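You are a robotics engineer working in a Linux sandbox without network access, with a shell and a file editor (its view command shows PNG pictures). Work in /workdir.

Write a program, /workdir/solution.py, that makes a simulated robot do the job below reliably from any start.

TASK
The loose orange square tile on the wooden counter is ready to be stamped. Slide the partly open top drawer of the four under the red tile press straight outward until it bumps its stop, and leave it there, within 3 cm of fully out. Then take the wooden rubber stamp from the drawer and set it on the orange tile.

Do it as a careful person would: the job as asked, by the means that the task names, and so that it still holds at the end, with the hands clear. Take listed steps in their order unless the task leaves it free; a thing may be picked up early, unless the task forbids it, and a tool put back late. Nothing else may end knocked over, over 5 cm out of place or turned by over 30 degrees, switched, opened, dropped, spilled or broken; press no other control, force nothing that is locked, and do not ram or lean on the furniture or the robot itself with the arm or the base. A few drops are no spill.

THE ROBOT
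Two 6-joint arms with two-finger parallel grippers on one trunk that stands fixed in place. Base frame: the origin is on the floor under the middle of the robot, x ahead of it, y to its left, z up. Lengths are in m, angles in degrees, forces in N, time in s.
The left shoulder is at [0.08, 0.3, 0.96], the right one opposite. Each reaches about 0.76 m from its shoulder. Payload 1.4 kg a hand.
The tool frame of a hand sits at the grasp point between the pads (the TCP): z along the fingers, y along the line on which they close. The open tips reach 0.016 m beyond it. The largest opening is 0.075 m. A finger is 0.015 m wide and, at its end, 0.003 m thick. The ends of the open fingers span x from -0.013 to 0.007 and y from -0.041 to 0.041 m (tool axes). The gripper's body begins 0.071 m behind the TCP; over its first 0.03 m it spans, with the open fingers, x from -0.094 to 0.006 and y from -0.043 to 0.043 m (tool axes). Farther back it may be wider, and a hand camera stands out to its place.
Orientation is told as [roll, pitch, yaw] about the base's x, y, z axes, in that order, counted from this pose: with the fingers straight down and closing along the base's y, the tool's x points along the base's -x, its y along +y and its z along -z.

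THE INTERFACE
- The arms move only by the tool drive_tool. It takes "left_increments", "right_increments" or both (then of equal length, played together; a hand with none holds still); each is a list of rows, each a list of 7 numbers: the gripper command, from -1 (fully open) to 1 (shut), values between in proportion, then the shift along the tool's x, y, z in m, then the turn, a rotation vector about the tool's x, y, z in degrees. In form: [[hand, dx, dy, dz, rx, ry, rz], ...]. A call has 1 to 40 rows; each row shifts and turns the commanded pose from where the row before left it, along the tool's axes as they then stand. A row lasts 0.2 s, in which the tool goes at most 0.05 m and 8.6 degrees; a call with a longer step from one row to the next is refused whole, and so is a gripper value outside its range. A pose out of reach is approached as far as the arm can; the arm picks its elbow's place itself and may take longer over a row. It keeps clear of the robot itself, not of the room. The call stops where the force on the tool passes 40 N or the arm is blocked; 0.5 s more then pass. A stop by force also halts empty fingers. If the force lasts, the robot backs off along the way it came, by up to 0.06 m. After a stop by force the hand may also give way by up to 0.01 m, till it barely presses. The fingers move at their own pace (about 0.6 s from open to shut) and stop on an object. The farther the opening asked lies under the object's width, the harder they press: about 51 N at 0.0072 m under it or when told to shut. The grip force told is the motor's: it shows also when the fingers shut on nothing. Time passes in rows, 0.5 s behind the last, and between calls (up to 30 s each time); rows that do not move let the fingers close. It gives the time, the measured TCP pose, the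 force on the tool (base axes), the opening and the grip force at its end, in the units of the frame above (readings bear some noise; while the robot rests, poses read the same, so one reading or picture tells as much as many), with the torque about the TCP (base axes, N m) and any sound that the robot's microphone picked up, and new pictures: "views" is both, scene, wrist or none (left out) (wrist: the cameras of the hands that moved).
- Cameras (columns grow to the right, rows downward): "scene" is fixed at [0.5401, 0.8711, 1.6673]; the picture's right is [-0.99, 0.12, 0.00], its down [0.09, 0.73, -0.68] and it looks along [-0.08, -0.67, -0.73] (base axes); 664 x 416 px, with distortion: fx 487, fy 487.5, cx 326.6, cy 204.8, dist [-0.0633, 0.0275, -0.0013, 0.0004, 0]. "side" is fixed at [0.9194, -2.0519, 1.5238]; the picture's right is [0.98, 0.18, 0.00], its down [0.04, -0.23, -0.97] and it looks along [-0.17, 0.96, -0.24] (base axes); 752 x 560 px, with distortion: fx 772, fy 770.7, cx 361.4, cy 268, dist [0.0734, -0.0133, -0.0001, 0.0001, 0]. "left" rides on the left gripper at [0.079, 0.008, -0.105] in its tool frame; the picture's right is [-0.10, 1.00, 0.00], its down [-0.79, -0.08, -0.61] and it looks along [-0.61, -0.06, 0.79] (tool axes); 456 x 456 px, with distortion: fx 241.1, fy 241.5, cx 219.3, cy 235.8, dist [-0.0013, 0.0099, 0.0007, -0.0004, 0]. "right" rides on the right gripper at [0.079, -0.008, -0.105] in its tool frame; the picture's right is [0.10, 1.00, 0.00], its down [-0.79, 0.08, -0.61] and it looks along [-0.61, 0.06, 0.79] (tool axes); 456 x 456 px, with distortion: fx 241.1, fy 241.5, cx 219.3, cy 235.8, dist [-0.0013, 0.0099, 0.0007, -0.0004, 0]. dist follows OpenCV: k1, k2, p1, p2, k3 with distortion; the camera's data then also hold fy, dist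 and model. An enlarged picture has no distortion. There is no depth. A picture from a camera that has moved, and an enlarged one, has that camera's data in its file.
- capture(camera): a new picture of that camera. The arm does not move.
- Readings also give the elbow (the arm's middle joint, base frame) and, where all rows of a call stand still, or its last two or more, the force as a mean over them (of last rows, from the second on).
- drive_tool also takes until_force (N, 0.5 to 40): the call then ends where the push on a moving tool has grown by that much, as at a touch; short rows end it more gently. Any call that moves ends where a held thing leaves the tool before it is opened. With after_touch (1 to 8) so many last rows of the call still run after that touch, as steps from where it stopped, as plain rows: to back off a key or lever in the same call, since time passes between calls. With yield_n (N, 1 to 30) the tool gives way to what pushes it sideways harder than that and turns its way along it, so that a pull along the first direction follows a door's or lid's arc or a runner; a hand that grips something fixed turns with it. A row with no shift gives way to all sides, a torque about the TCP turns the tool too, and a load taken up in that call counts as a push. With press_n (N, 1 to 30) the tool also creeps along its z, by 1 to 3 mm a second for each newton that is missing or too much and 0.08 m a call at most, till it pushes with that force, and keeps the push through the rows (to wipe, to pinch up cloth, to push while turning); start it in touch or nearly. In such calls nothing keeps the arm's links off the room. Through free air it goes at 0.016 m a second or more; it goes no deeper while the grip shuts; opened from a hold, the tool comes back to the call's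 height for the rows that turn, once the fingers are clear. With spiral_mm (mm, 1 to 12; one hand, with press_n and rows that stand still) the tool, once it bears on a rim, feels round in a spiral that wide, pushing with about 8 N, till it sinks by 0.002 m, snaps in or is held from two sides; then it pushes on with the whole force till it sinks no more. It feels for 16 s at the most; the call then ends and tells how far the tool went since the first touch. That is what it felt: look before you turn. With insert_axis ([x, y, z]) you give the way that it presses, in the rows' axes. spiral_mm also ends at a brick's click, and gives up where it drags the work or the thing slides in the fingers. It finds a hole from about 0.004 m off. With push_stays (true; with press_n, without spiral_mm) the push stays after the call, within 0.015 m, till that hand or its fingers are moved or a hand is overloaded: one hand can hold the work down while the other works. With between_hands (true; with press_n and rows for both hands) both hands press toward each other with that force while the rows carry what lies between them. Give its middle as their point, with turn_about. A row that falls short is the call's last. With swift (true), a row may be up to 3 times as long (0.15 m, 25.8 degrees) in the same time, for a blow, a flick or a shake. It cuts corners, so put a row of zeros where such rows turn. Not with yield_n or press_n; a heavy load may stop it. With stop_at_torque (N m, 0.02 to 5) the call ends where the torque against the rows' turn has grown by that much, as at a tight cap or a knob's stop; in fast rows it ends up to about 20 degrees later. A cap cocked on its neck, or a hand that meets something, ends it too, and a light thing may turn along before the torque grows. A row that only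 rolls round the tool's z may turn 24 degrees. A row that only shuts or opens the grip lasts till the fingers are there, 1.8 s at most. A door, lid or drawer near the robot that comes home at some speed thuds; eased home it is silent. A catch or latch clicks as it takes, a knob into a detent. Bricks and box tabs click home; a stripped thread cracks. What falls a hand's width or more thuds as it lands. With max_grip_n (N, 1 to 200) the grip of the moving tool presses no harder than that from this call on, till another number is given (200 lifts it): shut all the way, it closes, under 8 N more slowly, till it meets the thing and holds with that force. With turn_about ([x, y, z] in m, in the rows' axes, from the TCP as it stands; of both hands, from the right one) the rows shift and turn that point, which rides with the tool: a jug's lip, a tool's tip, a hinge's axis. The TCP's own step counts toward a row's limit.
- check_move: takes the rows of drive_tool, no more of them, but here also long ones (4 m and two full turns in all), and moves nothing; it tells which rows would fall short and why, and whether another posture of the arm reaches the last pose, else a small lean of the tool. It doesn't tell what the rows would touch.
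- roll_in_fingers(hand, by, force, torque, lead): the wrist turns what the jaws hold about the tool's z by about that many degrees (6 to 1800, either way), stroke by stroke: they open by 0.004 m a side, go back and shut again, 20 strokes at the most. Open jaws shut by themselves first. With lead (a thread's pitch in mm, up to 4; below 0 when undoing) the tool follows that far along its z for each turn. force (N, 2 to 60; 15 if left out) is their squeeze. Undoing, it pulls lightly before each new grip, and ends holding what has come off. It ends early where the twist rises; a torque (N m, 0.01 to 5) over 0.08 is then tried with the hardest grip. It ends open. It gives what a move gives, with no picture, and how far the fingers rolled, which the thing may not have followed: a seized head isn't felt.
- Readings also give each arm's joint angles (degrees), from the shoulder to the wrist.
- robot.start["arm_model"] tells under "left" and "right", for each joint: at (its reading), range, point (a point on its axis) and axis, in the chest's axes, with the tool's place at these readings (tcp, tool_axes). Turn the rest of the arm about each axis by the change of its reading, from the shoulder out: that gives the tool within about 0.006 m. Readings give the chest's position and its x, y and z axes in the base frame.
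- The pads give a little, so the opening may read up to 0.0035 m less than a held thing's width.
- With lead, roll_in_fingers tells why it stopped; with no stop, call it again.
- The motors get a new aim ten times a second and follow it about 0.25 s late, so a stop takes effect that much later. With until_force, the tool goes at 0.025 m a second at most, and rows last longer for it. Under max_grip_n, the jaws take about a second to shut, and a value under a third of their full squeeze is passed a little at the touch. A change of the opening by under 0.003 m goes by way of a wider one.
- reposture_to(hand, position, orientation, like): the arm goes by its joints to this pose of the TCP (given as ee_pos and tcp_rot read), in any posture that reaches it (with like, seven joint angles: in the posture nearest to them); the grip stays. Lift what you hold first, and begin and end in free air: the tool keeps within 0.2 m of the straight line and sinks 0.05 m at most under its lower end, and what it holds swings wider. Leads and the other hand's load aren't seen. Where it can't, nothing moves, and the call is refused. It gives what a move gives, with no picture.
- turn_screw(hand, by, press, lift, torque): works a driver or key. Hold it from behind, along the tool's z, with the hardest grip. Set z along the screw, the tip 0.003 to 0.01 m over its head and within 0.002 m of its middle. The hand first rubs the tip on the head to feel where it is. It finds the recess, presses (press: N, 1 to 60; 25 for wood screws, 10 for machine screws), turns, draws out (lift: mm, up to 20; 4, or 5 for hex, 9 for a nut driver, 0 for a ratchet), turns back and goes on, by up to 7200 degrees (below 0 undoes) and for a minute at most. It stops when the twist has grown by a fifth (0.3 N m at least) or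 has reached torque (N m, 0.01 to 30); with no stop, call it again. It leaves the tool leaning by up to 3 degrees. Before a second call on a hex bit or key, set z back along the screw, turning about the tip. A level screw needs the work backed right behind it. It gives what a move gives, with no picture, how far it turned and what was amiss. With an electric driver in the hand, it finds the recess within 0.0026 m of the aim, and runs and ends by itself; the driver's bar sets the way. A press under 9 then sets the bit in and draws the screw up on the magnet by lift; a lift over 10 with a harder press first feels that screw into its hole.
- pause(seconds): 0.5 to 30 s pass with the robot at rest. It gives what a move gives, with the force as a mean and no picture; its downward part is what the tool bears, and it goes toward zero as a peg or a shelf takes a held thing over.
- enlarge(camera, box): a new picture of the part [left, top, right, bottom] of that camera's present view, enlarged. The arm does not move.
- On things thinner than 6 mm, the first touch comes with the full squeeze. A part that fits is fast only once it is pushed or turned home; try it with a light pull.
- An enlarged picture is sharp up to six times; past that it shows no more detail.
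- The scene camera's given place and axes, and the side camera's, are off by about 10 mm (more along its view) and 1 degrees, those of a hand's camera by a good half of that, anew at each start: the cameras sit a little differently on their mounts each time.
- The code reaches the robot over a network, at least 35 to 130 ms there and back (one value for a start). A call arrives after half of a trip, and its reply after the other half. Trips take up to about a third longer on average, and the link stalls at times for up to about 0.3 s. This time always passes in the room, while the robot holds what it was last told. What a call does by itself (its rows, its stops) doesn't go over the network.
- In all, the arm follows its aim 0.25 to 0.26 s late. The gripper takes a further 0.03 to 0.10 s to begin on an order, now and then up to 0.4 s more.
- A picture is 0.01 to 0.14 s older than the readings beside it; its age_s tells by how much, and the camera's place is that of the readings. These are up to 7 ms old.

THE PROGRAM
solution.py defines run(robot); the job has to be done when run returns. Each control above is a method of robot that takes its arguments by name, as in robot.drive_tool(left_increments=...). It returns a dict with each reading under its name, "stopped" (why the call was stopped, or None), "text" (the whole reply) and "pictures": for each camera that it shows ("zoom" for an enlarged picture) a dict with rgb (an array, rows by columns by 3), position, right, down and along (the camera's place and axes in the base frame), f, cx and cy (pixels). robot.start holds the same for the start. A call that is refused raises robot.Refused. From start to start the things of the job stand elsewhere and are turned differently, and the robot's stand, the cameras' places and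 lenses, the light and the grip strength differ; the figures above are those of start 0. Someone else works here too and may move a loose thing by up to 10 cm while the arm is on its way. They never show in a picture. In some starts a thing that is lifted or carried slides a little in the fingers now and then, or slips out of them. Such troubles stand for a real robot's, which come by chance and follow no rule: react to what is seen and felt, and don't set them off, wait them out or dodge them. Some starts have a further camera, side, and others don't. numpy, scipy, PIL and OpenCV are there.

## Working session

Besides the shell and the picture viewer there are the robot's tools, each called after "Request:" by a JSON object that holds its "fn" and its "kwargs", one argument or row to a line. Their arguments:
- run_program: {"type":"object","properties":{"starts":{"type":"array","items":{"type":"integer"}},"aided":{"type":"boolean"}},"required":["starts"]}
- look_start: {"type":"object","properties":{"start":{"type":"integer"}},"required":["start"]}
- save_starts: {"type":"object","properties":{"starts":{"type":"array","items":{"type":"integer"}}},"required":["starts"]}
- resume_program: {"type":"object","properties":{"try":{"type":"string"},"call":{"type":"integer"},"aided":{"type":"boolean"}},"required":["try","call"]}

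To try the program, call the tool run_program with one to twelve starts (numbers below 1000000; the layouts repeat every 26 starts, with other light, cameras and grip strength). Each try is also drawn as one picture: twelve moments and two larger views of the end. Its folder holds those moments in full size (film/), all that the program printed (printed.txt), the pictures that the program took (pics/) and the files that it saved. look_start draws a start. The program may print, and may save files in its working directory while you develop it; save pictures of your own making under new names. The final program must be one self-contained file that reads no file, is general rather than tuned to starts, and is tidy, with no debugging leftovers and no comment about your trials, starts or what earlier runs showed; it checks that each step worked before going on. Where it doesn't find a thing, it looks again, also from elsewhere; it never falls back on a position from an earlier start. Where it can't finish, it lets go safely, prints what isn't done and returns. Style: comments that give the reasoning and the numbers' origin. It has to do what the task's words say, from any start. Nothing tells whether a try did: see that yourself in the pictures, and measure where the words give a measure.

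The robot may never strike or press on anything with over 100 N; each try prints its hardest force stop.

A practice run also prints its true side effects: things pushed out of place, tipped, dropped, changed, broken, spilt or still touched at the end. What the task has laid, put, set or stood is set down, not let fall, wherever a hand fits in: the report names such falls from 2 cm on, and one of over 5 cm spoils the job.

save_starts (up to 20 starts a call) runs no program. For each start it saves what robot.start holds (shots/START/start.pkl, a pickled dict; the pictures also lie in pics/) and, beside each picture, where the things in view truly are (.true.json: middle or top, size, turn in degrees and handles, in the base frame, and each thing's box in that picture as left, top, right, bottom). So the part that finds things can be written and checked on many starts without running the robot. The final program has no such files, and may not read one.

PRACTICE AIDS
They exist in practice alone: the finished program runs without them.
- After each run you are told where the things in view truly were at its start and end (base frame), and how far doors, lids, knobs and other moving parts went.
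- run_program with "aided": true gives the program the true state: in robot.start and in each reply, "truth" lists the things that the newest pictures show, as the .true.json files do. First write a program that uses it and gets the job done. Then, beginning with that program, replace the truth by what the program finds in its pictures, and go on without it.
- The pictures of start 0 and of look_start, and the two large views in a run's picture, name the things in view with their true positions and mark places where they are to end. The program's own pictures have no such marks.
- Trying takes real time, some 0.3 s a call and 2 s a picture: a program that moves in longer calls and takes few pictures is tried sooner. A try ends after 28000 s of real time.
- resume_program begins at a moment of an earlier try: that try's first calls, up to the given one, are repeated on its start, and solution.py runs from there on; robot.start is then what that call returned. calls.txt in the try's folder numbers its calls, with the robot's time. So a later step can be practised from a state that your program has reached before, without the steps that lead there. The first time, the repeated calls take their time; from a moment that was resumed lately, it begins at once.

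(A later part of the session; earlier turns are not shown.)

```bash
cd /workdir; cat src/c_arm.py; cat build.sh
```

```text
# -------------------------------------------------------------------------------------------- arms

JOINTS = [0, 1, 3, 4, 5, 6]     # the third of the seven readings belongs to no joint
FULL_WIDTH = 0.075
# An elbow straighter than this adds under a centimetre of reach, and the arm can lose its way there.
STRETCHED = np.radians(20)
# Friction leaves the joints 0.15, 0.8, 0.4, 0.4, 0.3 and 0.3 degrees behind their command, as
# measured in free moves. Three quarters of that is commanded ahead, which can't overshoot.
LAG = 0.75 * np.radians([0.15, 0.8, 0.4, 0.4, 0.3, 0.3])
# The usual size of an arm's errors, from many pictures: six joint offsets, a turn of the camera on
# the hand and a shift of the whole arm.
USUAL_ERRORS = np.r_[np.radians([0.7, 0.3, 0.2, 2.2, 1.8, 2.4, 0.4, 0.4, 0.2]), [0.006] * 3]


def angle_about(axis, start, end):
    return np.arctan2(np.cross(start, end) @ axis,
                      (start * end).sum(-1) - (start @ axis) * (end @ axis))


class Chain:
    """An arm's kinematics as the robot tells them, in the base frame, for many poses at once."""

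    def __init__(self, start, hand):
        model = start['arm_model'][hand]
        chest, place = np.array(start['chest axes']).T, np.array(start['chest position'])
        self.zero = np.radians(model['at'])[JOINTS]
        self.low, self.high = np.radians(model['range'])[JOINTS].T
        self.points = np.array(model['point'])[JOINTS] @ chest.T + place
        self.axes = unit(np.array(model['axis'])[JOINTS] @ chest.T)
        self.tcp = chest @ model['tcp'] + place
        self.tool = turn(turn_of(chest @ np.array(model['tool_axes']).T))
        last, along = self.points[5], self.axes[5]
        self.wrist = last + along * ((self.points[4] - last) @ along)

    def forward(self, joints):
        """The tool's position and axes, and where the joints are."""
        axes, shift, places = np.eye(3), np.zeros(joints.shape[:-1] + (3,)), []
        for i, point in enumerate(self.points):
            places.append(axes @ point + shift)
            axes = axes @ about(self.axes[i], joints[..., i] - self.zero[i])
            shift = places[-1] - axes @ point
        return axes @ self.tcp + shift, axes @ self.tool, np.stack(places, -2)

    def inverse(self, position, axes):
        """Joint angles with the elbow up; a pose too far off gets a nearly straight arm.

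        The first joint turns the arm's plane toward the wrist, three parallel joints work in that
        plane, and the last two, whose axes meet at the wrist, swing and roll the tool.
        """
        foot, shoulder, elbow, forearm = self.points[:4]
        across = self.axes[1]
        wrist = position + axes @ (self.tool.T @ (self.wrist - self.tcp)) - foot
        first = angle_about(self.axes[0], self.wrist - foot, wrist)
        back = about(self.axes[0], -first)
        wrist, axes = rotate(back, wrist) + foot, back @ axes
        pitch = angle_about(across, self.wrist - forearm, axes[..., 2])
        reach = wrist - about(across, pitch) @ (self.wrist - forearm) - shoulder
        upper, lower = elbow - shoulder, forearm - elbow
        cosine = length(reach) ** 2 - upper @ upper - lower @ lower
        cosine = np.clip(cosine / (2 * length(upper) * length(lower)), -1, np.cos(0.8 * STRETCHED))
        bend = np.arccos(cosine) - angle_about(across, upper, lower)
        lift = angle_about(across, upper + about(across, bend) @ lower, reach)
        axes = about(across, -pitch) @ axes
        swing = angle_about(self.axes[4], self.tool[:, 2], axes[..., 2])
        axes = about(self.axes[4], -swing) @ axes
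        roll = angle_about(self.axes[5], self.tool[:, 0], axes[..., 0])
        joints = self.zero + np.stack([first, lift, bend, pitch - lift - bend, swing, roll], -1)
        return (joints + np.pi) % (2 * np.pi) - np.pi

    def margin(self, joints):
        """Degrees to the nearest joint limit, or to a stretched elbow."""
        room = np.minimum(joints - self.low, self.high - joints).min(-1)
        return np.degrees(np.minimum(room, joints[..., 2] - STRETCHED))


class Arm:
    """One arm with its calibration. Until the furniture is found, poses are in the base frame."""

    def __init__(self, robot, hand):
        self.robot, self.hand = robot, hand
        self.chain = Chain(robot.start, hand)
        self.sightings = []                     # (joint readings, true position, true axes)
        self.misled = False                     # the newest sighting is at odds with the others
        self.set_errors(np.zeros(3), np.zeros(12))
        self.cast = None
        self.load = None                        # the stamp's pose in the tool frame while it is held
        self.grip = -1.0
        self.leaning = np.zeros(6)              # the way each joint last moved
        self.read(robot.start)
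        picture = robot.start['pictures'][hand]
        self.first_view = View(picture, self.width)
        tool = Rotation.from_euler('xyz', robot.start[f'{hand}_tcp_rot'], degrees=True).as_matrix()
        tool = tool @ np.diag([-1, 1, -1])
        self.mount = np.subtract(picture['position'], robot.start[f'{hand}_ee_pos']) @ tool
        self.mount_axes = turn(turn_of(
            tool.T @ np.c_[picture['right'], picture['down'], picture['along']]))

    def read(self, reply):
        self.joints = np.radians(reply[f'{self.hand}_joint angles'])[JOINTS]
        self.width = reply[f'{self.hand}_width']

    def set_errors(self, stand, errors):
        """stand is the robot's x, y and yaw before the furniture; errors are as in USUAL_ERRORS."""
        self.errors = errors
        self.offsets, self.twist = errors[:6], turn(errors[6:9])
        self.base_axes, self.base = about(UP, stand[2]), np.r_[stand[:2], 0] + errors[9:]

    def pose(self, joints=None):
        """Where the tool truly is at these readings, or now."""
        joints = self.joints if joints is None else joints
        position, axes, _ = self.chain.forward(joints + self.offsets)
        return position @ self.base_axes.T + self.base, self.base_axes @ axes @ self.twist

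    def solve(self, position, axes):
        """The readings at which the tool truly has this pose."""
        return self.chain.inverse((position - self.base) @ self.base_axes,
                                  self.base_axes.T @ axes @ self.twist.T) - self.offsets

    def bearing(self, point):
        """The azimuth (degrees) in which a point lies from the shoulder."""
        x, y, _ = point - self.base - self.base_axes @ self.chain.points[1]
        return np.degrees(np.arctan2(y, x))

    def clearance(self, joints, boxes, width=FULL_WIDTH, load=None):
        """For each row of joints, the least distance of forearm, hand and load from the boxes."""
        fingers = both_fingers(FINGER, width).reshape(-1, 3)
        points = [fingers, PALM] + ([STAMP_POINTS @ load[1].T + load[0]] if load else [])
        points = np.vstack([*points, HAND_BALLS[:, :3]])
        radii = np.r_[np.zeros(len(points) - len(HAND_BALLS)), HAND_BALLS[:, 3], [0.042] * 5]
        radii[:len(fingers)][fingers[:, 2] > -0.005] = -0.007      # the tips have to get close
        gaps = []
        for part in np.array_split(joints, len(joints) // 500 + 1):
            position, axes = self.pose(part)
            places = self.chain.forward(part + self.offsets)[2] @ self.base_axes.T + self.base
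            # The forearm, and the wrist's motor, which stands out beyond its joint.
            wrist = position + axes @ (self.chain.tool.T @ (self.chain.wrist - self.chain.tcp))
            links = np.stack([*np.linspace(places[:, 2], places[:, 3], 4),
                              1.5 * places[:, 4] - 0.5 * wrist], 1)
            body = np.hstack([position[:, None] + points @ axes.transpose(0, 2, 1), links])
            body = body.astype(np.float32)
            gaps.append(np.min([(box_distance(body, box) - radii).min(1) for box in boxes], 0))
        return np.concatenate(gaps)

    def drive(self, rows, **options):
        """Play rows of (shift, turn in degrees). Returns why they were stopped, or None."""
        rows = [[self.grip, *map(float, row)] for row in rows]
        for first in range(0, len(rows), 40):
            reply = self.robot.drive_tool(**{f'{self.hand}_increments': rows[first:first + 40]},
                                          views='none', **options)
            self.read(reply)
            if reply['stopped']:
                return reply['stopped']
        return None

    def follow(self, path, step=0.035):
        """Move through rows of joints, easing in and out, by at most step a row.

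        The increments are counted from where the arm is and not from its last command, so that
        each move takes out the error which the one before has left.
        """
        path = np.vstack([self.joints, np.clip(path, self.chain.low, self.chain.high)])
        changes = np.diff(path, axis=0)
        knots = np.r_[0, np.cumsum(length(changes) + 1e-9)]
        for count in range(2, 400):
            marks = knots[-1] * (1 - np.cos(np.linspace(0, np.pi, count + 1))) / 2
            joints = np.array([np.interp(marks, knots, column) for column in path.T]).T
            position, axes, _ = self.chain.forward(joints)
            swings = length(turn_of(axes[1:] @ axes[:-1].transpose(0, 2, 1)))
            # Turns count on a lever of a third of a metre for the tool, a quarter for a joint.
            if max(length(np.diff(position, axis=0)).max(), swings.max() / 3,
                   np.abs(np.diff(joints, axis=0)).max() / 4) < step:
                break
        # The lead changes sides within 0.15 degrees of a joint's turning back.
        leanings = [self.leaning]
        for change in np.diff(joints, axis=0):
            leanings.append(np.clip(leanings[-1] + np.clip(change / 0.0013, -1, 1), -1, 1))
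        position, axes, _ = self.chain.forward(joints + LAG * np.array(leanings))
        inverse = axes[:-1].transpose(0, 2, 1)
        self.leaning = leanings[-1]
        return self.drive(np.c_[rotate(inverse, np.diff(position, axis=0)),
                                np.degrees(turn_of(inverse @ axes[1:]))])

    def straight(self, position, axes, start=None):
        """Rows of joints, a centimetre or so apart, on the straight way to a pose."""
        start = start or self.pose()
        swing = turn_of(axes @ start[1].T)
        count = int(max(length(position - start[0]) / 0.012, length(swing) / 0.06)) + 1
        shares = np.arange(1, count + 1)[:, None] / count
        return self.solve(start[0] + shares * (position - start[0]), turn(shares * swing) @ start[1])

    def settle(self, position, axes, tolerance, step=0.012):
        """Go straight to a pose nearby and correct until the tool is within tolerance of it."""
        for _ in range(6):
            stopped = self.follow(self.straight(position, axes), step)
            if stopped or length(self.pose()[0] - position) < tolerance:
                return stopped
        return None

    def slide(self, shift, step, **options):
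        """Shift the tool in equal rows with no lead, as the calls that work by force expect."""
        count, before = int(length(shift) / step) + 1, self.joints
        stopped = self.drive([[*(shift @ self.pose()[1] / count), 0, 0, 0]] * count, **options)
        self.leaning = np.clip(self.leaning + (self.joints - before) / 0.0013, -1, 1)
        return stopped

    def touch_down(self):
        """Creep straight down till the hand bears on something with 3 N more than its friction."""
        before = self.joints
        # 2 s at 16 mm a second or more cover the hover height.
        self.drive(np.zeros((10, 6)), press_n=3, insert_axis=list(map(float, -self.pose()[1][2])))
        self.leaning = np.clip(self.leaning + (self.joints - before) / 0.0013, -1, 1)

    def open_to(self, width):
        """Set the fingers' opening; at 0 they shut with their full force."""
        self.grip = 1 - 2 * width / FULL_WIDTH
        self.drive(np.zeros((3, 6)))

    def picture(self):
        """What the hand's camera shows, with the camera's pose as the calibration expects it."""
        # After a move the hand sways by up to 3 degrees for a second, which no reading shows.
        self.read(self.robot.pause(seconds=0.5))
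        view = View(self.robot.capture(camera=self.hand)['pictures'][self.hand], self.width)
        position, axes = self.pose()
        view.eye, view.axes = position + axes @ self.mount, axes @ self.mount_axes
        return view


def calibrate(arms, stand):
    """Fit the robot's stand and the arms' errors to the sightings. Returns the stand."""
    def misfit(x):
        misses = [x[3:] / np.tile(USUAL_ERRORS, len(arms))]
        for arm, errors in zip(arms, x[3:].reshape(len(arms), -1)):
            arm.set_errors(x[:3], errors)
            if arm.sightings:
                joints, positions, axes = map(np.array, zip(*arm.sightings))
                position, turned = arm.pose(joints)
                # Sightings agree with such a model to about 2 mm and 0.25 degrees.
                misses += [(position - positions).ravel() / 0.002,
                           turn_of(turned @ axes.transpose(0, 2, 1)).ravel() / 0.0044]
        return np.concatenate(misses)

    x = least_squares(misfit, np.concatenate([stand, *(arm.errors for arm in arms)]),
                      loss='soft_l1', f_scale=2, x_scale=0.01, max_nfev=12).x
    misfit(x)
    # What is left over at the newest sighting is taken out too: the next move starts there.
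    for arm in arms:
        if arm.sightings:
            joints, position, axes = arm.sightings[-1]
            shift, twist = position - arm.pose(joints)[0], arm.pose(joints)[1].T @ axes
            arm.base, arm.twist = arm.base + shift, arm.twist @ twist
            arm.misled = length(shift) > 0.015 or length(turn_of(twist)) > np.radians(2)
    return x[:3]

#!/bin/sh
# ./build.sh [dev]
cd /workdir; cat src/a_geometry.py src/b_vision.py src/c_arm.py src/d_plan.py src/e_job.py > solution.py
[ "$1" = dev ] && cat dev/tail.py >> solution.py
python -m py_compile solution.py
```

```bash
cd /workdir; cat src/d_plan.py
```

```text
# ---------------------------------------------------------------------------------------- planning

PINCH = np.array([-0.003, 0, 0.004])    # the middle of the pads, in the tool frame
KNOB_WIDTH = 0.05       # fingers this far apart pass the knob by 12 mm and stay slim
BAR_WIDTH = 0.056       # and this far apart they pass the handle, but not the one below
STAND_OFF = 0.06        # a grip is approached, and left, along the fingers over this distance
HOVER = 0.03            # the stamp is carried this high over the tile
LEAST_GAP = 0.006       # twice the calibrated arm's usual error at rest
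AMPLE_GAP = 0.025       # and twice what it trails by on its way
SPINS = about(UP, np.radians(np.arange(0, 360, 5)))


def obstacles(opening, tile):
    boxes = [*furniture_boxes(opening), *PRESS_PARTS]
    if tile:
        half = TILE_SIDE / 2 * np.abs(tile[1][0]).sum()
        boxes.append([*(tile[0][:2, None] + [-half, half]), (COUNTER_Z, TILE_Z)])
    return np.array(boxes)


def between(*stops):
    """Rows of joints at most 3 degrees apart through these rows."""
    return np.vstack([np.linspace(a, b, int(np.abs(b - a).max() / 0.05) + 2)
                      for a, b in zip(stops, stops[1:])])


def plan_route(arm, goal, boxes):
    """A clear way in the joints to goal: direct if that will do, else by one or two stops."""
    def gaps(path):
        return arm.clearance(path, boxes, arm.width, arm.load)

    needed = min(AMPLE_GAP, gaps(np.array([arm.joints, goal])).min() - 0.003)
    position, axes = arm.pose()
    back = arm.solve(position - 0.05 * axes[:, 2] + 0.03 * UP, axes)
    chance = np.random.default_rng(0)
    detours = (arm.joints + goal) / 2 + chance.normal(0, 0.3, (300, 6)) * chance.random((300, 1))
    detours = detours[(arm.chain.margin(detours) > 2)]
    detours = detours[gaps(detours) > 0.04]
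    detours = detours[np.argsort(length(detours - arm.joints) + length(detours - goal))][:40]
    for stops in [[], [back], *([*first, stop] for stop in detours for first in ([], [back]))]:
        path = np.clip(between(arm.joints, *stops, goal), arm.chain.low, arm.chain.high)
        if gaps(path).min() > needed:
            return path
    return None


def viewpoints(arm, target, boxes):
    """Rows of joints from which the camera sees target, the best first, each well apart."""
    azimuth, dip, distance = grid(steps(75, 15), np.arange(35, 86, 10), [0.24, 0.3, 0.36, 0.44]).T
    axes = pointing(arm.bearing(target) + azimuth, dip)
    # The part of the picture that the fingers leave free is centred 15 degrees off the tool's z.
    sight = axes @ [-np.sin(np.radians(15)), 0, np.cos(np.radians(15))]
    eyes = target - distance[:, None] * sight
    joints = arm.solve(eyes - axes @ arm.mount, axes)
    usable = (arm.chain.margin(joints) > 4) & ~hidden(target + 0.01 * UP, eyes, boxes)
    usable[usable] = arm.clearance(joints[usable], boxes, arm.width, arm.load) > 0.04
    cost = np.abs(azimuth) / 30 + np.abs(dip - 65) / 15 + np.abs(distance - 0.3) / 0.06
    # The stamp's knob can't be told from the press behind it.
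    knob = target + 0.035 * UP
    cost += 3 * hidden(knob, 2 * knob - eyes, np.add([PRESS_BASE], [-0.015, 0.015]))
    while usable.any():
        best = np.where(usable, cost, np.inf).argmin()
        yield joints[best]
        usable &= length(eyes - eyes[best]) > 0.13


def plan_pull(arm, opening, boxes):
    """The tool's axes and the place along the bar that keep the whole pull well in reach.

    The fingers close across the bar. Returns them with the bar's y, or None.
    """
    dip, skew, roll, y = grid(np.arange(15, 41, 5), steps(20, 10), [90, -90], steps(0.04, 0.02)).T
    axes = pointing(0, dip, roll) @ about(LEFT, np.radians(skew))
    stroke = np.linspace(opening - 0.01, TRAVEL + 0.02, 6)[:, None, None]
    bar = np.c_[0 * y, y, 0 * y + HANDLE_Z] - stroke * INWARD
    joints = arm.solve((bar - axes @ PINCH).reshape(-1, 3), np.tile(axes, (len(stroke), 1, 1)))
    joints = joints.reshape(len(stroke), -1, 6)
    margin = arm.chain.margin(joints).min(0)
    margin[np.abs(np.diff(joints, axis=0)).max((0, 2)) > 1.5] = -1      # a joint would wrap round
    usable = (margin > 3) & (arm.clearance(joints[1], boxes[:len(FIXED_BOXES)], BAR_WIDTH) > 0.02)
    if not usable.any():
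        return None
    merit = np.minimum(margin, 20) - 0.2 * np.abs(skew) - 0.1 * np.abs(dip - 25) - 50 * np.abs(y)
    best = np.where(usable, merit, -np.inf).argmax()
    return axes[best], y[best]


def knob_grip(stamp, axes):
    """Where the tool, with these axes, holds the stamp by the widest part of its knob."""
    return stamp[0] + stamp[1] @ KNOB - axes @ PINCH


def gripped(stamp, position, axes):
    """The stamp's pose in the tool frame once the fingers have shut on its knob.

    The pads turn the pear-shaped knob till it is at most 20 degrees askew between them.
    """
    knob, stamp_axes = (stamp[0] + stamp[1] @ KNOB - position) @ axes, axes.T @ stamp[1]
    slant = np.degrees(np.arcsin(stamp_axes[1, 2]))
    excess = np.radians(slant - np.clip(slant, -20, 20))
    stamp_axes = about(unit(np.cross(LEFT, stamp_axes[:, 2])), excess) @ stamp_axes
    return knob - stamp_axes @ KNOB, stamp_axes


def lifted(position, axes):
    """The stamp leaves the way the hand came, which is known to be clear, and a little higher."""
    return position - 0.03 * axes[:, 2] + 0.008 * UP, axes


def holding(load, foot, stamp_axes):
    """The tool's pose that gives the held stamp this pose."""
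    axes = stamp_axes @ load[1].T
    return foot - axes @ load[0], axes


def upright(stamp_axes):
    return stamp_axes[2, 2] > 0.9


def standing_places(arm, tile):
    """The stamp upright in the tile's middle or, for an arm at full stretch, nearer the robot.

    A place is where the stamp's foot goes, with all the axes that the stamp may have there. It
    stays wholly on the tile up to 26 mm from the middle.
    """
    away = about(UP, np.radians(arm.bearing(tile[0]))) @ INWARD
    return [(tile[0] - shift * away, SPINS) for shift in (0, 0.012, 0.022)]


def turning_places(arm, stamp, tile):
    """Places for a lying stamp from which it is easier to stand up, the best first.

    The hand has to come from the knob's end for that, so the knob should point out of the drawer
    or, on the tile, at the arm. Later places turn it only part of the way.
    """
    foot, axes = stamp
    if upright(axes):
        return []
    toward_arm = about(UP, np.radians(arm.bearing(tile[0]))) @ -INWARD
    spots = [(tile[0] - 0.02 * toward_arm, toward_arm)]
    if foot[2] < COUNTER_Z:
        # 0.1 m before the counter's edge the hand has room to turn.
        spots.insert(0, (np.array([-0.1, 0.05, FLOOR_Z]), -INWARD))
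    turned, height, places = SPINS @ axes, -(STAMP_POINTS @ axes[2]).min(), []
    for limit, (spot, way) in product((20, 45, 70, 95, 120), spots):
        askew = np.degrees(np.abs(angle_about(UP, turned[..., 2], way)))
        if askew[0] > limit + 15 or (limit == 20 and length(foot - spot) > 0.05):
            places.append((spot + height * UP, turned[askew < limit]))
    return places


def plan_set_down(arm, start, load, place, boxes):
    """The stamp's axes with which it can be set down in this place and left, the best first."""
    position, axes = holding(load, *place)
    joints = [arm.solve(position + shift, axes)
              for shift in (0, HOVER * UP, -STAND_OFF * axes[..., 2])]
    margin = np.min([arm.chain.margin(one) for one in joints], 0)
    usable = np.flatnonzero((margin > 2) & (axes[:, 2, 2] < -0.3))
    if not len(usable):
        return []
    gap = np.min([arm.clearance(one[usable], boxes, KNOB_WIDTH) for one in joints], 0)
    merit = 500 * np.minimum(gap, 0.03) + np.minimum(margin[usable], 10)
    merit -= 4 * length(joints[1][usable] - start)
    order = np.argsort(-merit)
    return list(place[1][usable[order][gap[order] > LEAST_GAP]])


def plan_carry(arm, start, load, place, boxes):
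    """A way from the joints start to just over the place, or None.

    The stamp comes out from under the counter first, then rises, and crosses the counter low. So
    it is never far over the drawer or the counter, and never over the floor.
    """
    def gap(path):
        return arm.clearance(path, boxes, 2 * KNOB_RADIUS, load).min()

    position, axes = arm.pose(start)
    foot, stamp_axes, spot = position + axes @ load[0], axes @ load[1], place[0]
    ample = min(AMPLE_GAP, gap(start[None]) - 0.003)
    best = min(2 * LEAST_GAP, ample), None
    for goal_axes in plan_set_down(arm, start, load, place, boxes)[:6]:
        hover = holding(load, spot + HOVER * UP, goal_axes)
        swing = turn_of(goal_axes @ stamp_axes.T)
        for out, share, extra in grid([0.07, 0.11, 0.15], [0.6, 0.2, 1], [0, 0.03]):
            front = np.r_[min(foot[0], -out) if foot[2] < COUNTER_Z - 0.04 else foot[0], foot[1:]]
            above = np.r_[front[:2], max(spot[2] + HOVER, foot[2]) + extra]
            if foot[2] < spot[2] - 0.05:
                above[1] += share * (np.clip(spot[1], -0.16, 0.16) - foot[1])
            stops = [holding(load, front, stamp_axes),
                     holding(load, above, turn(share * swing) @ stamp_axes), hover]
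            stops = np.clip([arm.solve(*stop) for stop in stops],
                            arm.chain.low + 0.02, arm.chain.high - 0.02)
            path = between(start, *stops)
            # The stamp isn't tipped, nor the arm stretched, by much more than it has to be.
            tilt = np.arccos(np.clip((arm.pose(path)[1] @ load[1])[:, 2] @ goal_axes[2], -1, 1))
            if tilt.max() < tilt[0] + 0.4 and stops[:, 2].min() > min(STRETCHED, start[2] - 0.01):
                best = max(best, (gap(path), path), key=lambda one: one[0])
            if best[0] > ample:
                return best[1]
    return best[1]


def knob_grips(arm, stamp, boxes):
    """Tool axes with which the knob can be approached and gripped, the best first.

    The gripper's body stands out 94 mm on one side and the camera 100 mm on the other. Under the
    counter's edge that often leaves only grips with the camera on top and the fingers closing on
    a slant, so all directions are tried.
    """
    axes = pointing(*grid(np.arange(0, 360, 5), np.arange(20, 86, 5), np.arange(0, 360, 7.5)).T)
    slant = np.degrees(np.arcsin(np.minimum(np.abs(axes[..., 1] @ stamp[1][:, 2]), 1)))
    # On a steeper slant the fingers push the stamp round, which only a lying one may be.
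    usable = slant < (35 if upright(stamp[1]) else 55)
    axes, slant = axes[usable], slant[usable]
    position = knob_grip(stamp, axes)
    joints = [arm.solve(position - back * axes[..., 2], axes) for back in (0, STAND_OFF)]
    margin = np.min([arm.chain.margin(one) for one in joints], 0)
    usable = np.flatnonzero((margin > 2) & (length(joints[0] - joints[1]) < 1.5))
    if not len(usable):
        return []
    gap = np.min([arm.clearance(one[usable], boxes, KNOB_WIDTH) for one in joints], 0)
    # A millimetre of room, up to 22, is worth as much as 2.5 degrees less slant.
    merit = 1000 * np.minimum(gap, 0.022) + 0.5 * np.minimum(margin[usable], 10) - 0.4 * slant[usable]
    order = np.argsort(-merit)
    return axes[usable[order][gap[order] > LEAST_GAP]]


def plan_grip(arm, stamp, places, boxes):
    """The first of the places that the stamp can be brought to, and the best tool axes for that."""
    grips = {}
    for axes in knob_grips(arm, stamp, boxes):
        # Grips that differ only by a turn about the knob are all set down the same way.
        grips.setdefault(tuple(np.round(20 * stamp[1][:, 2] @ axes)), axes)
    for place, axes in product(places, grips.values()):
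        position = knob_grip(stamp, axes)
        load = gripped(stamp, position, axes)
        if plan_carry(arm, arm.solve(*lifted(position, axes)), load, place, boxes) is not None:
            return place, axes
    raise Unfinished('the stamp is out of reach')
```

```bash
cd /workdir; cat src/e_job.py; cat dev/y7.py; cat dev/ed.py
```

```text
# ----------------------------------------------------------------------------------------- the job

CLEAR_FIT = 0.33        # edges that lie right have a mean strength of 0.45 or more, others 0.2
SMALL_TURNS = turn(grid(*[steps(0.04, 0.01)] * 3))
LARGE_TURNS = turn(grid(*[steps(0.16, 0.027)] * 3))      # an uncalibrated hand can be 7 degrees off


class Job:
    def __init__(self, robot):
        self.left, self.right = self.arms = Arm(robot, 'left'), Arm(robot, 'right')
        self.stand = None           # the robot's x, y and yaw, once the furniture is found
        self.opening = TRAVEL / 4   # a partly open drawer, until it is measured
        self.bumped = False
        self.tile = self.stamp = None
        self.tile_is_fresh = False  # the tile has been seen since the stamp set off toward it
        self.taken_from = None      # the place from which the held stamp was taken
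        self.trail = []             # the left arm's joints since then
        self.left_to_do = 'the drawer is not out at its stop and the stamp is not on the tile'

    @property
    def boxes(self):
        return obstacles(self.opening, self.tile)

    # ------------------------------------------------------------------------------------ looking

    def note(self, arm, view):
        """Add the hand's pose, as this view shows it, to the calibration, if it fits the rest."""
        axes = view.axes @ arm.mount_axes.T
        arm.sightings.append((arm.joints, view.eye - axes @ arm.mount, axes))
        self.stand = calibrate(self.arms, self.stand)
        if not arm.misled or len(arm.sightings) < 3:
            return True
        arm.sightings.pop()
        self.stand = calibrate(self.arms, self.stand)
        return False

    def look(self, arm, measure=False):
        """Take a picture and find the camera's pose in it; with measure, the drawer's opening too.

        A picture with too few edges in it keeps the pose that the calibration expects.
        """
        view = arm.picture()
        view.mask_hand(arm.mount, arm.mount_axes)
        expected = view.eye, view.axes
        if arm.sightings:
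            view.axes = room_axes(view, view.axes, SMALL_TURNS, 0.015)
        else:
            view.axes = room_axes(view, view.axes, LARGE_TURNS, 0.06)
            view.eye = search_eye(view, [view.eye])[1]
        view.opening = None
        if measure and fit_edges(view, FIXED_EDGES, furniture_boxes(self.opening), 0.006) > CLEAR_FIT:
            view.opening = find_opening(view, np.arange(0, TRAVEL + 0.03, 0.002))
            self.opening = self.opening if view.opening is None else view.opening
        boxes = furniture_boxes(self.opening)
        if not (fit_edges(view, furniture_edges(self.opening), boxes, 0.006) > CLEAR_FIT
                and self.note(arm, view)):
            view.eye, view.axes = expected
        if arm.cast is None:
            arm.cast = colour_cast(view, boxes)
        if arm.cast is not None:
            view.cast = arm.cast
        return view

    def go(self, arm, goal):
        """Move by a clear way to the joints goal. Returns whether the arm got there."""
        boxes = self.boxes
        if self.stamp and not arm.load:
            points = STAMP_POINTS @ self.stamp[1].T + self.stamp[0]
            boxes = np.vstack([boxes, [np.c_[points.min(0), points.max(0)]]])
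        path = plan_route(arm, goal, boxes)
        return path is not None and not arm.follow(path)

    def views_of(self, arm, targets, rounds=3, **options):
        """Pictures of each target in turn, each round from elsewhere."""
        places = [viewpoints(arm, np.array(target), self.boxes) for target in targets]
        for _ in range(rounds):
            for place in places:
                goal = next(place, None)
                if goal is not None and self.go(arm, goal):
                    yield self.look(arm, **options)

    def find_furniture(self):
        """Raise both hands and look ahead, then further to either side, till the drawers show."""
        for arm in self.arms:
            position, axes = arm.pose()
            # Straight up and a little back: the hands start level with the counter.
            arm.follow(arm.straight(position + [-0.03, 0, 0.12], axes))
        for side in (0, 25, -25, -50):
            # The left camera looks down on a counter; the right one, lower, across at its front.
            self.left.follow(self.left.solve(np.array([0.42, 0.3, 1.1]), pointing(side - 5, 52)))
            self.right.follow(self.right.solve(np.array([0.42, -0.2, 1]), pointing(side + 35, 48)))
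            for arm in self.arms:
                arm.mount = find_mount([arm.first_view, arm.picture()], arm.mount, arm.mount_axes)
            if any(self.recognise(arm) for arm in (self.right, self.left)):
                return
        raise Unfinished('the drawers under the press were not found')

    def recognise(self, arm):
        """Search this hand's picture for the furniture, wherever it stands and however turned."""
        view = arm.picture()
        view.mask_hand(arm.mount, arm.mount_axes)
        eye, axes = view.eye, view.axes
        tilts = turn(grid(steps(0.135, 0.027), steps(0.135, 0.027), [0]))
        turns = about(UP, steps(np.pi / 4, 0.027))[:, None] @ tilts
        upright = room_axes(view, axes, turns.reshape(-1, 3, 3), np.inf)
        # Edges fix the turn only up to quarter turns; the camera faces the front in two of them.
        cells = grid(np.arange(-0.85, -0.1, 0.1), np.arange(-0.65, 0.7, 0.1), [eye[2]])
        found = []
        for view.axes in about(UP, np.arange(4) * np.pi / 2) @ upright:
            if view.axes[0, 2] > 0:
                found.append((*search_eye(view, cells), view.axes))
        _, view.eye, view.axes = max(found, key=lambda one: one[0])
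        if fit_edges(view, FIXED_EDGES, furniture_boxes(self.opening), 0.006) < CLEAR_FIT:
            return False
        yaw = turn_of(view.axes @ axes.T)[2]
        self.stand = np.r_[(view.eye - about(UP, yaw) @ eye)[:2], yaw]
        self.note(arm, view)
        return True

    def measure_drawer(self):
        """Measure the opening with the right camera, from where it is or else from elsewhere."""
        if self.look(self.right, measure=True).opening is None:
            front = [(FACE_X - self.opening, 0, HANDLE_Z + 0.08)]
            if all(view.opening is None for view in self.views_of(self.right, front, measure=True)):
                raise Unfinished('the top drawer was not found')

    def spot_tile(self, view):
        tile = find_tile(view, furniture_boxes(self.opening))
        if tile:
            self.tile, self.tile_is_fresh = tile, True
        return tile is not None

    def spot_stamp(self, view):
        stamp = find_stamp(view, self.opening, self.tile, self.stamp)
        self.stamp = stamp or self.stamp
        return stamp is not None

    def seek_tile(self):
        """Look where the tile was last seen, then along the counter."""
        targets = [self.tile[0]] if self.tile else []
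        targets += [(0.12, y, TILE_Z) for y in (0.18, -0.05)] + [(0.3, 0.2, TILE_Z)]
        if not any(self.spot_tile(view) for view in self.views_of(self.left, targets)):
            raise Unfinished('the orange tile was not found')

    def confirm_stamp(self):
        """Look from one place after another till a view agrees with the stamp's last pose."""
        for view in self.views_of(self.left, [self.stamp[0] + 0.02 * UP]):
            foot, axes = self.stamp
            tile_seen = self.spot_tile(view)
            if (self.spot_stamp(view) and length(self.stamp[0] - foot) < 0.025
                    and self.stamp[1][:, 2] @ axes[:, 2] > 0.9):
                if foot[2] > COUNTER_Z - 0.02 and not tile_seen:
                    self.seek_tile()
                return True
        return False

    def seek_stamp(self):
        """Look where the stamp was last seen, then all over the drawer and on the counter."""
        if self.stamp and self.confirm_stamp():
            return
        targets = [(x, y, FLOOR_Z + 0.02) for x in (-0.06, -0.25) for y in (0.1, -0.1)]
        targets += [(0.1, y, TILE_Z) for y in (0.2, -0.05)]
        if not any(self.spot_stamp(view) for view in self.views_of(self.left, targets)):
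            raise Unfinished('the stamp was not found')
        self.confirm_stamp()

    # --------------------------------------------------------------------------------- the drawer

    def drawer_is_out(self):
        """The stop has been felt, and the drawer is seen within half of the 3 cm that are allowed."""
        return self.bumped and self.opening > TRAVEL - 0.015

    def open_drawer(self):
        for _ in range(4):
            if self.drawer_is_out():
                return
            if self.grip_handle():
                self.pull()
            self.release_handle()
            self.rest_right_hand()
            self.measure_drawer()
        if not self.drawer_is_out():
            raise Unfinished('the drawer would not come out')

    def grip_handle(self):
        arm = self.right
        plan = plan_pull(arm, self.opening, self.boxes)
        if plan is None:
            raise Unfinished("the drawer's handle is out of reach")
        axes, y = plan

        def short_of_bar(distance):
            return [-self.opening, y, HANDLE_Z] - axes @ (PINCH + distance * UP)

        arm.open_to(BAR_WIDTH)
        if not self.go(arm, arm.solve(short_of_bar(0.13), axes)):
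            return False
        self.look(arm, measure=True)
        if arm.settle(short_of_bar(STAND_OFF), axes, 0.01, 0.025):
            return False
        self.look(arm)
        if arm.settle(short_of_bar(0.02), axes, 0.006) or arm.settle(short_of_bar(0), axes, 0.003):
            return False
        arm.open_to(0)
        return 0.007 < arm.width < 0.018        # the bar is 12 mm thick

    def pull(self):
        """Pull briskly, giving way sideways, to 25 mm short of the stop; then creep up to it."""
        arm = self.right
        start = arm.pose()[0][0] + self.opening
        if TRAVEL - self.opening > 0.03:
            arm.slide((self.opening + 0.025 - TRAVEL) * INWARD, 0.015, yield_n=8)
        for _ in range(4):
            self.opening = start - arm.pose()[0][0]
            if self.opening < TRAVEL - 0.06 or arm.width < 0.007:
                return
            # 15 N is more than the runners and the joints' friction take.
            stopped = arm.slide(-0.04 * INWARD, 0.002, until_force=15)
            self.opening = start - arm.pose()[0][0]
            if stopped and arm.width > 0.007 and self.opening > TRAVEL - 0.01:
                self.bumped = True
                return

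    def release_handle(self):
        arm = self.right
        arm.open_to(BAR_WIDTH)
        position, axes = arm.pose()
        clear = position - 0.045 * axes[:, 2]
        arm.follow(np.vstack([arm.straight(clear, axes),
                              arm.straight(clear + 0.12 * UP, axes, (clear, axes))]), 0.025)
        arm.grip = -1.0

    def rest_right_hand(self):
        """By its shoulder it is out of the left arm's way and looks into the drawer."""
        arm = self.right
        rest = arm.base + arm.base_axes @ (arm.chain.points[1] + [0.28, -0.03, 0.12])
        x, y, _ = -self.opening / 3 * INWARD - rest
        if not self.go(arm, arm.solve(rest, pointing(np.degrees(np.arctan2(y, x)) - 15, 55))):
            raise Unfinished('the right hand could not leave the drawer')

    # ---------------------------------------------------------------------------------- the stamp

    def stamp_is_set(self):
        """Standing, with its whole foot on the tile."""
        foot, axes = self.stamp
        return (upright(axes) and abs(foot[2] - TILE_Z) < 0.015
                and min(inside_tile(foot + axes @ corner, self.tile) for corner in STAMP_BLOCK) > 0)

    def move_stamp(self):
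        self.spot_stamp(self.look(self.right))
        if self.tile is None:
            self.seek_tile()
        self.seek_stamp()
        for _ in range(8):
            if self.stamp_is_set():
                return
            place = self.close_in()
            if place and self.take_knob():
                place = self.carry_to_tile() if upright(place[1][0]) else self.carry(place)
                if place:
                    self.lower(place)
                self.put_back()
            self.leave_stamp()
            self.seek_stamp()
        if not self.stamp_is_set():
            raise Unfinished('the stamp would not stay on the tile')

    def close_in(self):
        """Bring the pads round the knob, with a look at each stage: the stamp may be moved.

        Returns the place that the grip is meant for, or None if the pads didn't get there.
        """
        arm = self.left
        arm.open_to(KNOB_WIDTH)
        for _ in range(4):
            planned = self.stamp
            # The last standing place leaves nothing in reserve for a shift in the fingers.
            *places, last = standing_places(arm, self.tile)
            places += [*turning_places(arm, planned, self.tile), last]
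            place, axes = plan_grip(arm, planned, places, self.boxes)
            if not self.go(arm, arm.solve(knob_grip(planned, axes) - STAND_OFF * axes[:, 2], axes)):
                return None
            for distance in (0.03, 0):
                if not self.spot_stamp(self.look(arm)):
                    return None
                if length(knob_grip(self.stamp, axes) - knob_grip(planned, axes)) > 0.012:
                    break
                target = knob_grip(self.stamp, axes) - distance * axes[:, 2]
                if arm.settle(target, axes, 0.002 + distance / 15):
                    return None
            else:
                return place
        return None

    def take_knob(self):
        """Grip the knob and lift it clear. Returns whether the stamp came along."""
        arm = self.left
        position, axes = arm.pose()
        arm.open_to(0)
        if not 0.015 < arm.width < 0.034:       # the knob is 26 mm thick
            return False
        arm.load = gripped(self.stamp, position, axes)
        self.taken_from, self.trail = (self.stamp[0], self.stamp[1][None]), []
        return self.haul(arm.straight(*lifted(position, axes)), 0.01)

    def haul(self, path, step):
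        """Move with the stamp and see how it then sits in the fingers. Returns if both got there."""
        arm = self.left
        stopped = arm.follow(path, step)
        self.trail += list(path[:length(path - arm.joints).argmin() + 1])
        if not self.still_held():
            return False
        view = self.look(arm)
        self.spot_tile(view)
        position, axes = arm.pose()
        self.stamp = follow_held_stamp(view, (position + axes @ arm.load[0], axes @ arm.load[1]),
                                       axes[:, 1], self.opening, self.tile)
        arm.load = (self.stamp[0] - position) @ axes, axes.T @ self.stamp[1]
        return not stopped

    def still_held(self):
        """If the fingers have shut, the stamp is taken to have fallen on what is beneath them."""
        arm = self.left
        if not arm.load:
            return False
        arm.open_to(0)
        if arm.width < 0.008:
            x, y, z = arm.pose()[0]
            self.stamp = np.array([x, y, COUNTER_Z if x > 0 and z > COUNTER_Z else FLOOR_Z]), np.eye(3)
            arm.load = None
        return arm.load is not None

    def carry(self, *places):
        """Bring the stamp just over the first of the places in reach. Returns that one, or None."""
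        arm = self.left
        for place in places:
            path = plan_carry(arm, arm.joints, arm.load, place, self.boxes)
            if path is not None:
                return place if self.haul(path, 0.025) else None
        return None

    def carry_to_tile(self):
        """Bring the stamp upright over the tile, as seen from there. Returns the place, or None."""
        arm = self.left
        # A tile that doesn't show may have been moved; it is looked for from higher up, all round.
        lookouts = [np.array([x, y, 0.05]) for x, y in
                    ((-0.07, 0), (0, 0.07), (0, -0.07), (0.07, 0), (-0.1, 0.1), (-0.1, -0.1))]
        self.tile_is_fresh = False
        for attempt in range(5):
            aimed_at = self.tile[0]
            place = self.carry(*standing_places(arm, self.tile))
            if not place:
                return None
            # Let go at a tilt of up to 30 degrees, it would still settle on its foot.
            if (self.tile_is_fresh and length(self.tile[0] - aimed_at) < 0.02
                    and self.stamp[1][2, 2] > np.cos(np.radians(10 + 3 * attempt))):
                return place[0] + self.tile[0] - aimed_at, place[1]
            while arm.load and lookouts and not self.tile_is_fresh:
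                self.carry((place[0] + lookouts.pop(0), place[1]))
            if not (arm.load and self.tile_is_fresh):
                return None
        return None

    def put_back(self):
        """Take a stamp that is still in the hand back the way it came, and set it down there."""
        arm = self.left
        for _ in range(3):
            if not self.still_held():
                return
            # The first two rows are the lift off the surface; lower() comes down more gently.
            trail = np.array(self.trail[2:] or self.trail[-1:])
            if not arm.follow(trail[length(trail - arm.joints).argmin()::-1], 0.02):
                break
        self.lower(self.taken_from)

    def lower(self, place):
        """Bring the held stamp down in this place, turned no more than need be, till it rests."""
        arm = self.left
        foot, choices = place
        stamp = foot, choices[(choices * (arm.pose()[1] @ arm.load[1])).sum((1, 2)).argmax()]
        position, axes = holding(arm.load, *stamp)
        arm.settle(position + 0.012 * UP, axes, 0.004, 0.008)
        if self.still_held():
            arm.touch_down()
        if self.still_held():
            self.stamp, arm.load = stamp, None

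    def leave_stamp(self):
        """Open the left hand and draw it back along the fingers, as far as that is clear."""
        arm = self.left
        arm.open_to(KNOB_WIDTH)
        position, axes = arm.pose()
        path = arm.straight(position - STAND_OFF * axes[:, 2], axes)
        gaps = arm.clearance(np.vstack([arm.joints, path]), self.boxes, KNOB_WIDTH)
        clear = np.logical_and.accumulate(gaps[1:] > min(gaps[0] - 0.003, 0.005))
        if clear.any():
            arm.follow(path[clear], 0.012)
        arm.grip = -1.0

    def run(self):
        self.find_furniture()
        self.measure_drawer()
        self.spot_tile(self.look(self.left))
        self.open_drawer()
        self.left_to_do = 'the stamp is not on the tile'
        self.move_stamp()
        self.left_to_do = 'the drawer has come off its stop'
        self.measure_drawer()
        self.open_drawer()

    def let_go(self):
        """Leave nothing in the hands, and the hands clear of what they held."""
        self.put_back()
        if self.left.grip > -1:
            self.leave_stamp()
        if self.right.grip > -1:
            self.release_handle()


def run(robot):
    job = Job(robot)
    try:
        job.run()
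        print('The drawer is out at its stop and the stamp stands on the tile.')
    except (Unfinished, robot.Refused) as trouble:
        print(f'Not done: {job.left_to_do}, because {trouble}.')
        with suppress(robot.Refused):
            job.let_go()
from u5 import *
for s in list(LY)[int(sys.argv[1])::2]:
    (L,R),stamp,tile=setup(s); t=time.time(); B=obstacles(.475,tile)
    try: place,ax=plan_grip(L,stamp,standing_places(L,tile)[:-1],B)
    except Unfinished: print(s,'FAIL'); continue
    p=knob_grip(stamp,ax); q=L.solve(p,ax); load=gripped(stamp,p,ax); st=L.solve(*lifted(p,ax)); path=plan_carry(L,st,load,place,B); P=L.pose(path[-1]); P=(P[0]-HOVER*UP,P[1])
    txt='%2d stamp %s tile %s grip %s gap %2.0f mg %2.0f | shift %2.0f place %s gap %2.0f mg %2.0f'%(s,stamp[0][:2],tile[0][:2],ang(ax),1000*L.clearance(q[None],B,KNOB_WIDTH)[0],L.chain.margin(q),1000*length(place[0]-tile[0]),ang(P[1]),1000*L.clearance(L.solve(*P)[None],B,KNOB_WIDTH)[0],L.chain.margin(L.solve(*P)))
    # moved tile with the stamp in the hand
    rng=np.random.default_rng(s); ok=n=0; bad=[]
    while n<10:
        d=rng.uniform(.03,.1)*about(UP,rng.uniform(0,6.28))@INWARD; t2=(tile[0]+d,tile[1])
        c=t2[0]+grid(steps(.055,.011),steps(.055,.011),[-.005])@t2[1].T
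        if t2[0][0]<.03 or t2[0][1]>.25 or box_distance(c,PRESS_BASE).min()<0.002: continue
        n+=1; B2=obstacles(.475,t2)
        if any(plan_carry(L,path[-1],load,pl,B2) is not None for pl in standing_places(L,t2)): ok+=1
        else: bad.append(t2[0][:2].round(2).tolist())
    print(txt,'| moved %d/10'%ok,bad[:3],flush=True)
def edit(p,*pairs):
    s=open(p).read()
    for old,new in pairs:
        assert s.count(old)==1,old
        s=s.replace(old,new)
    open(p,'w').write(s)
def part(p,a,b):
    s=open(p).read(); i=s.index(a); return s[i:s.index(b,i)]
```

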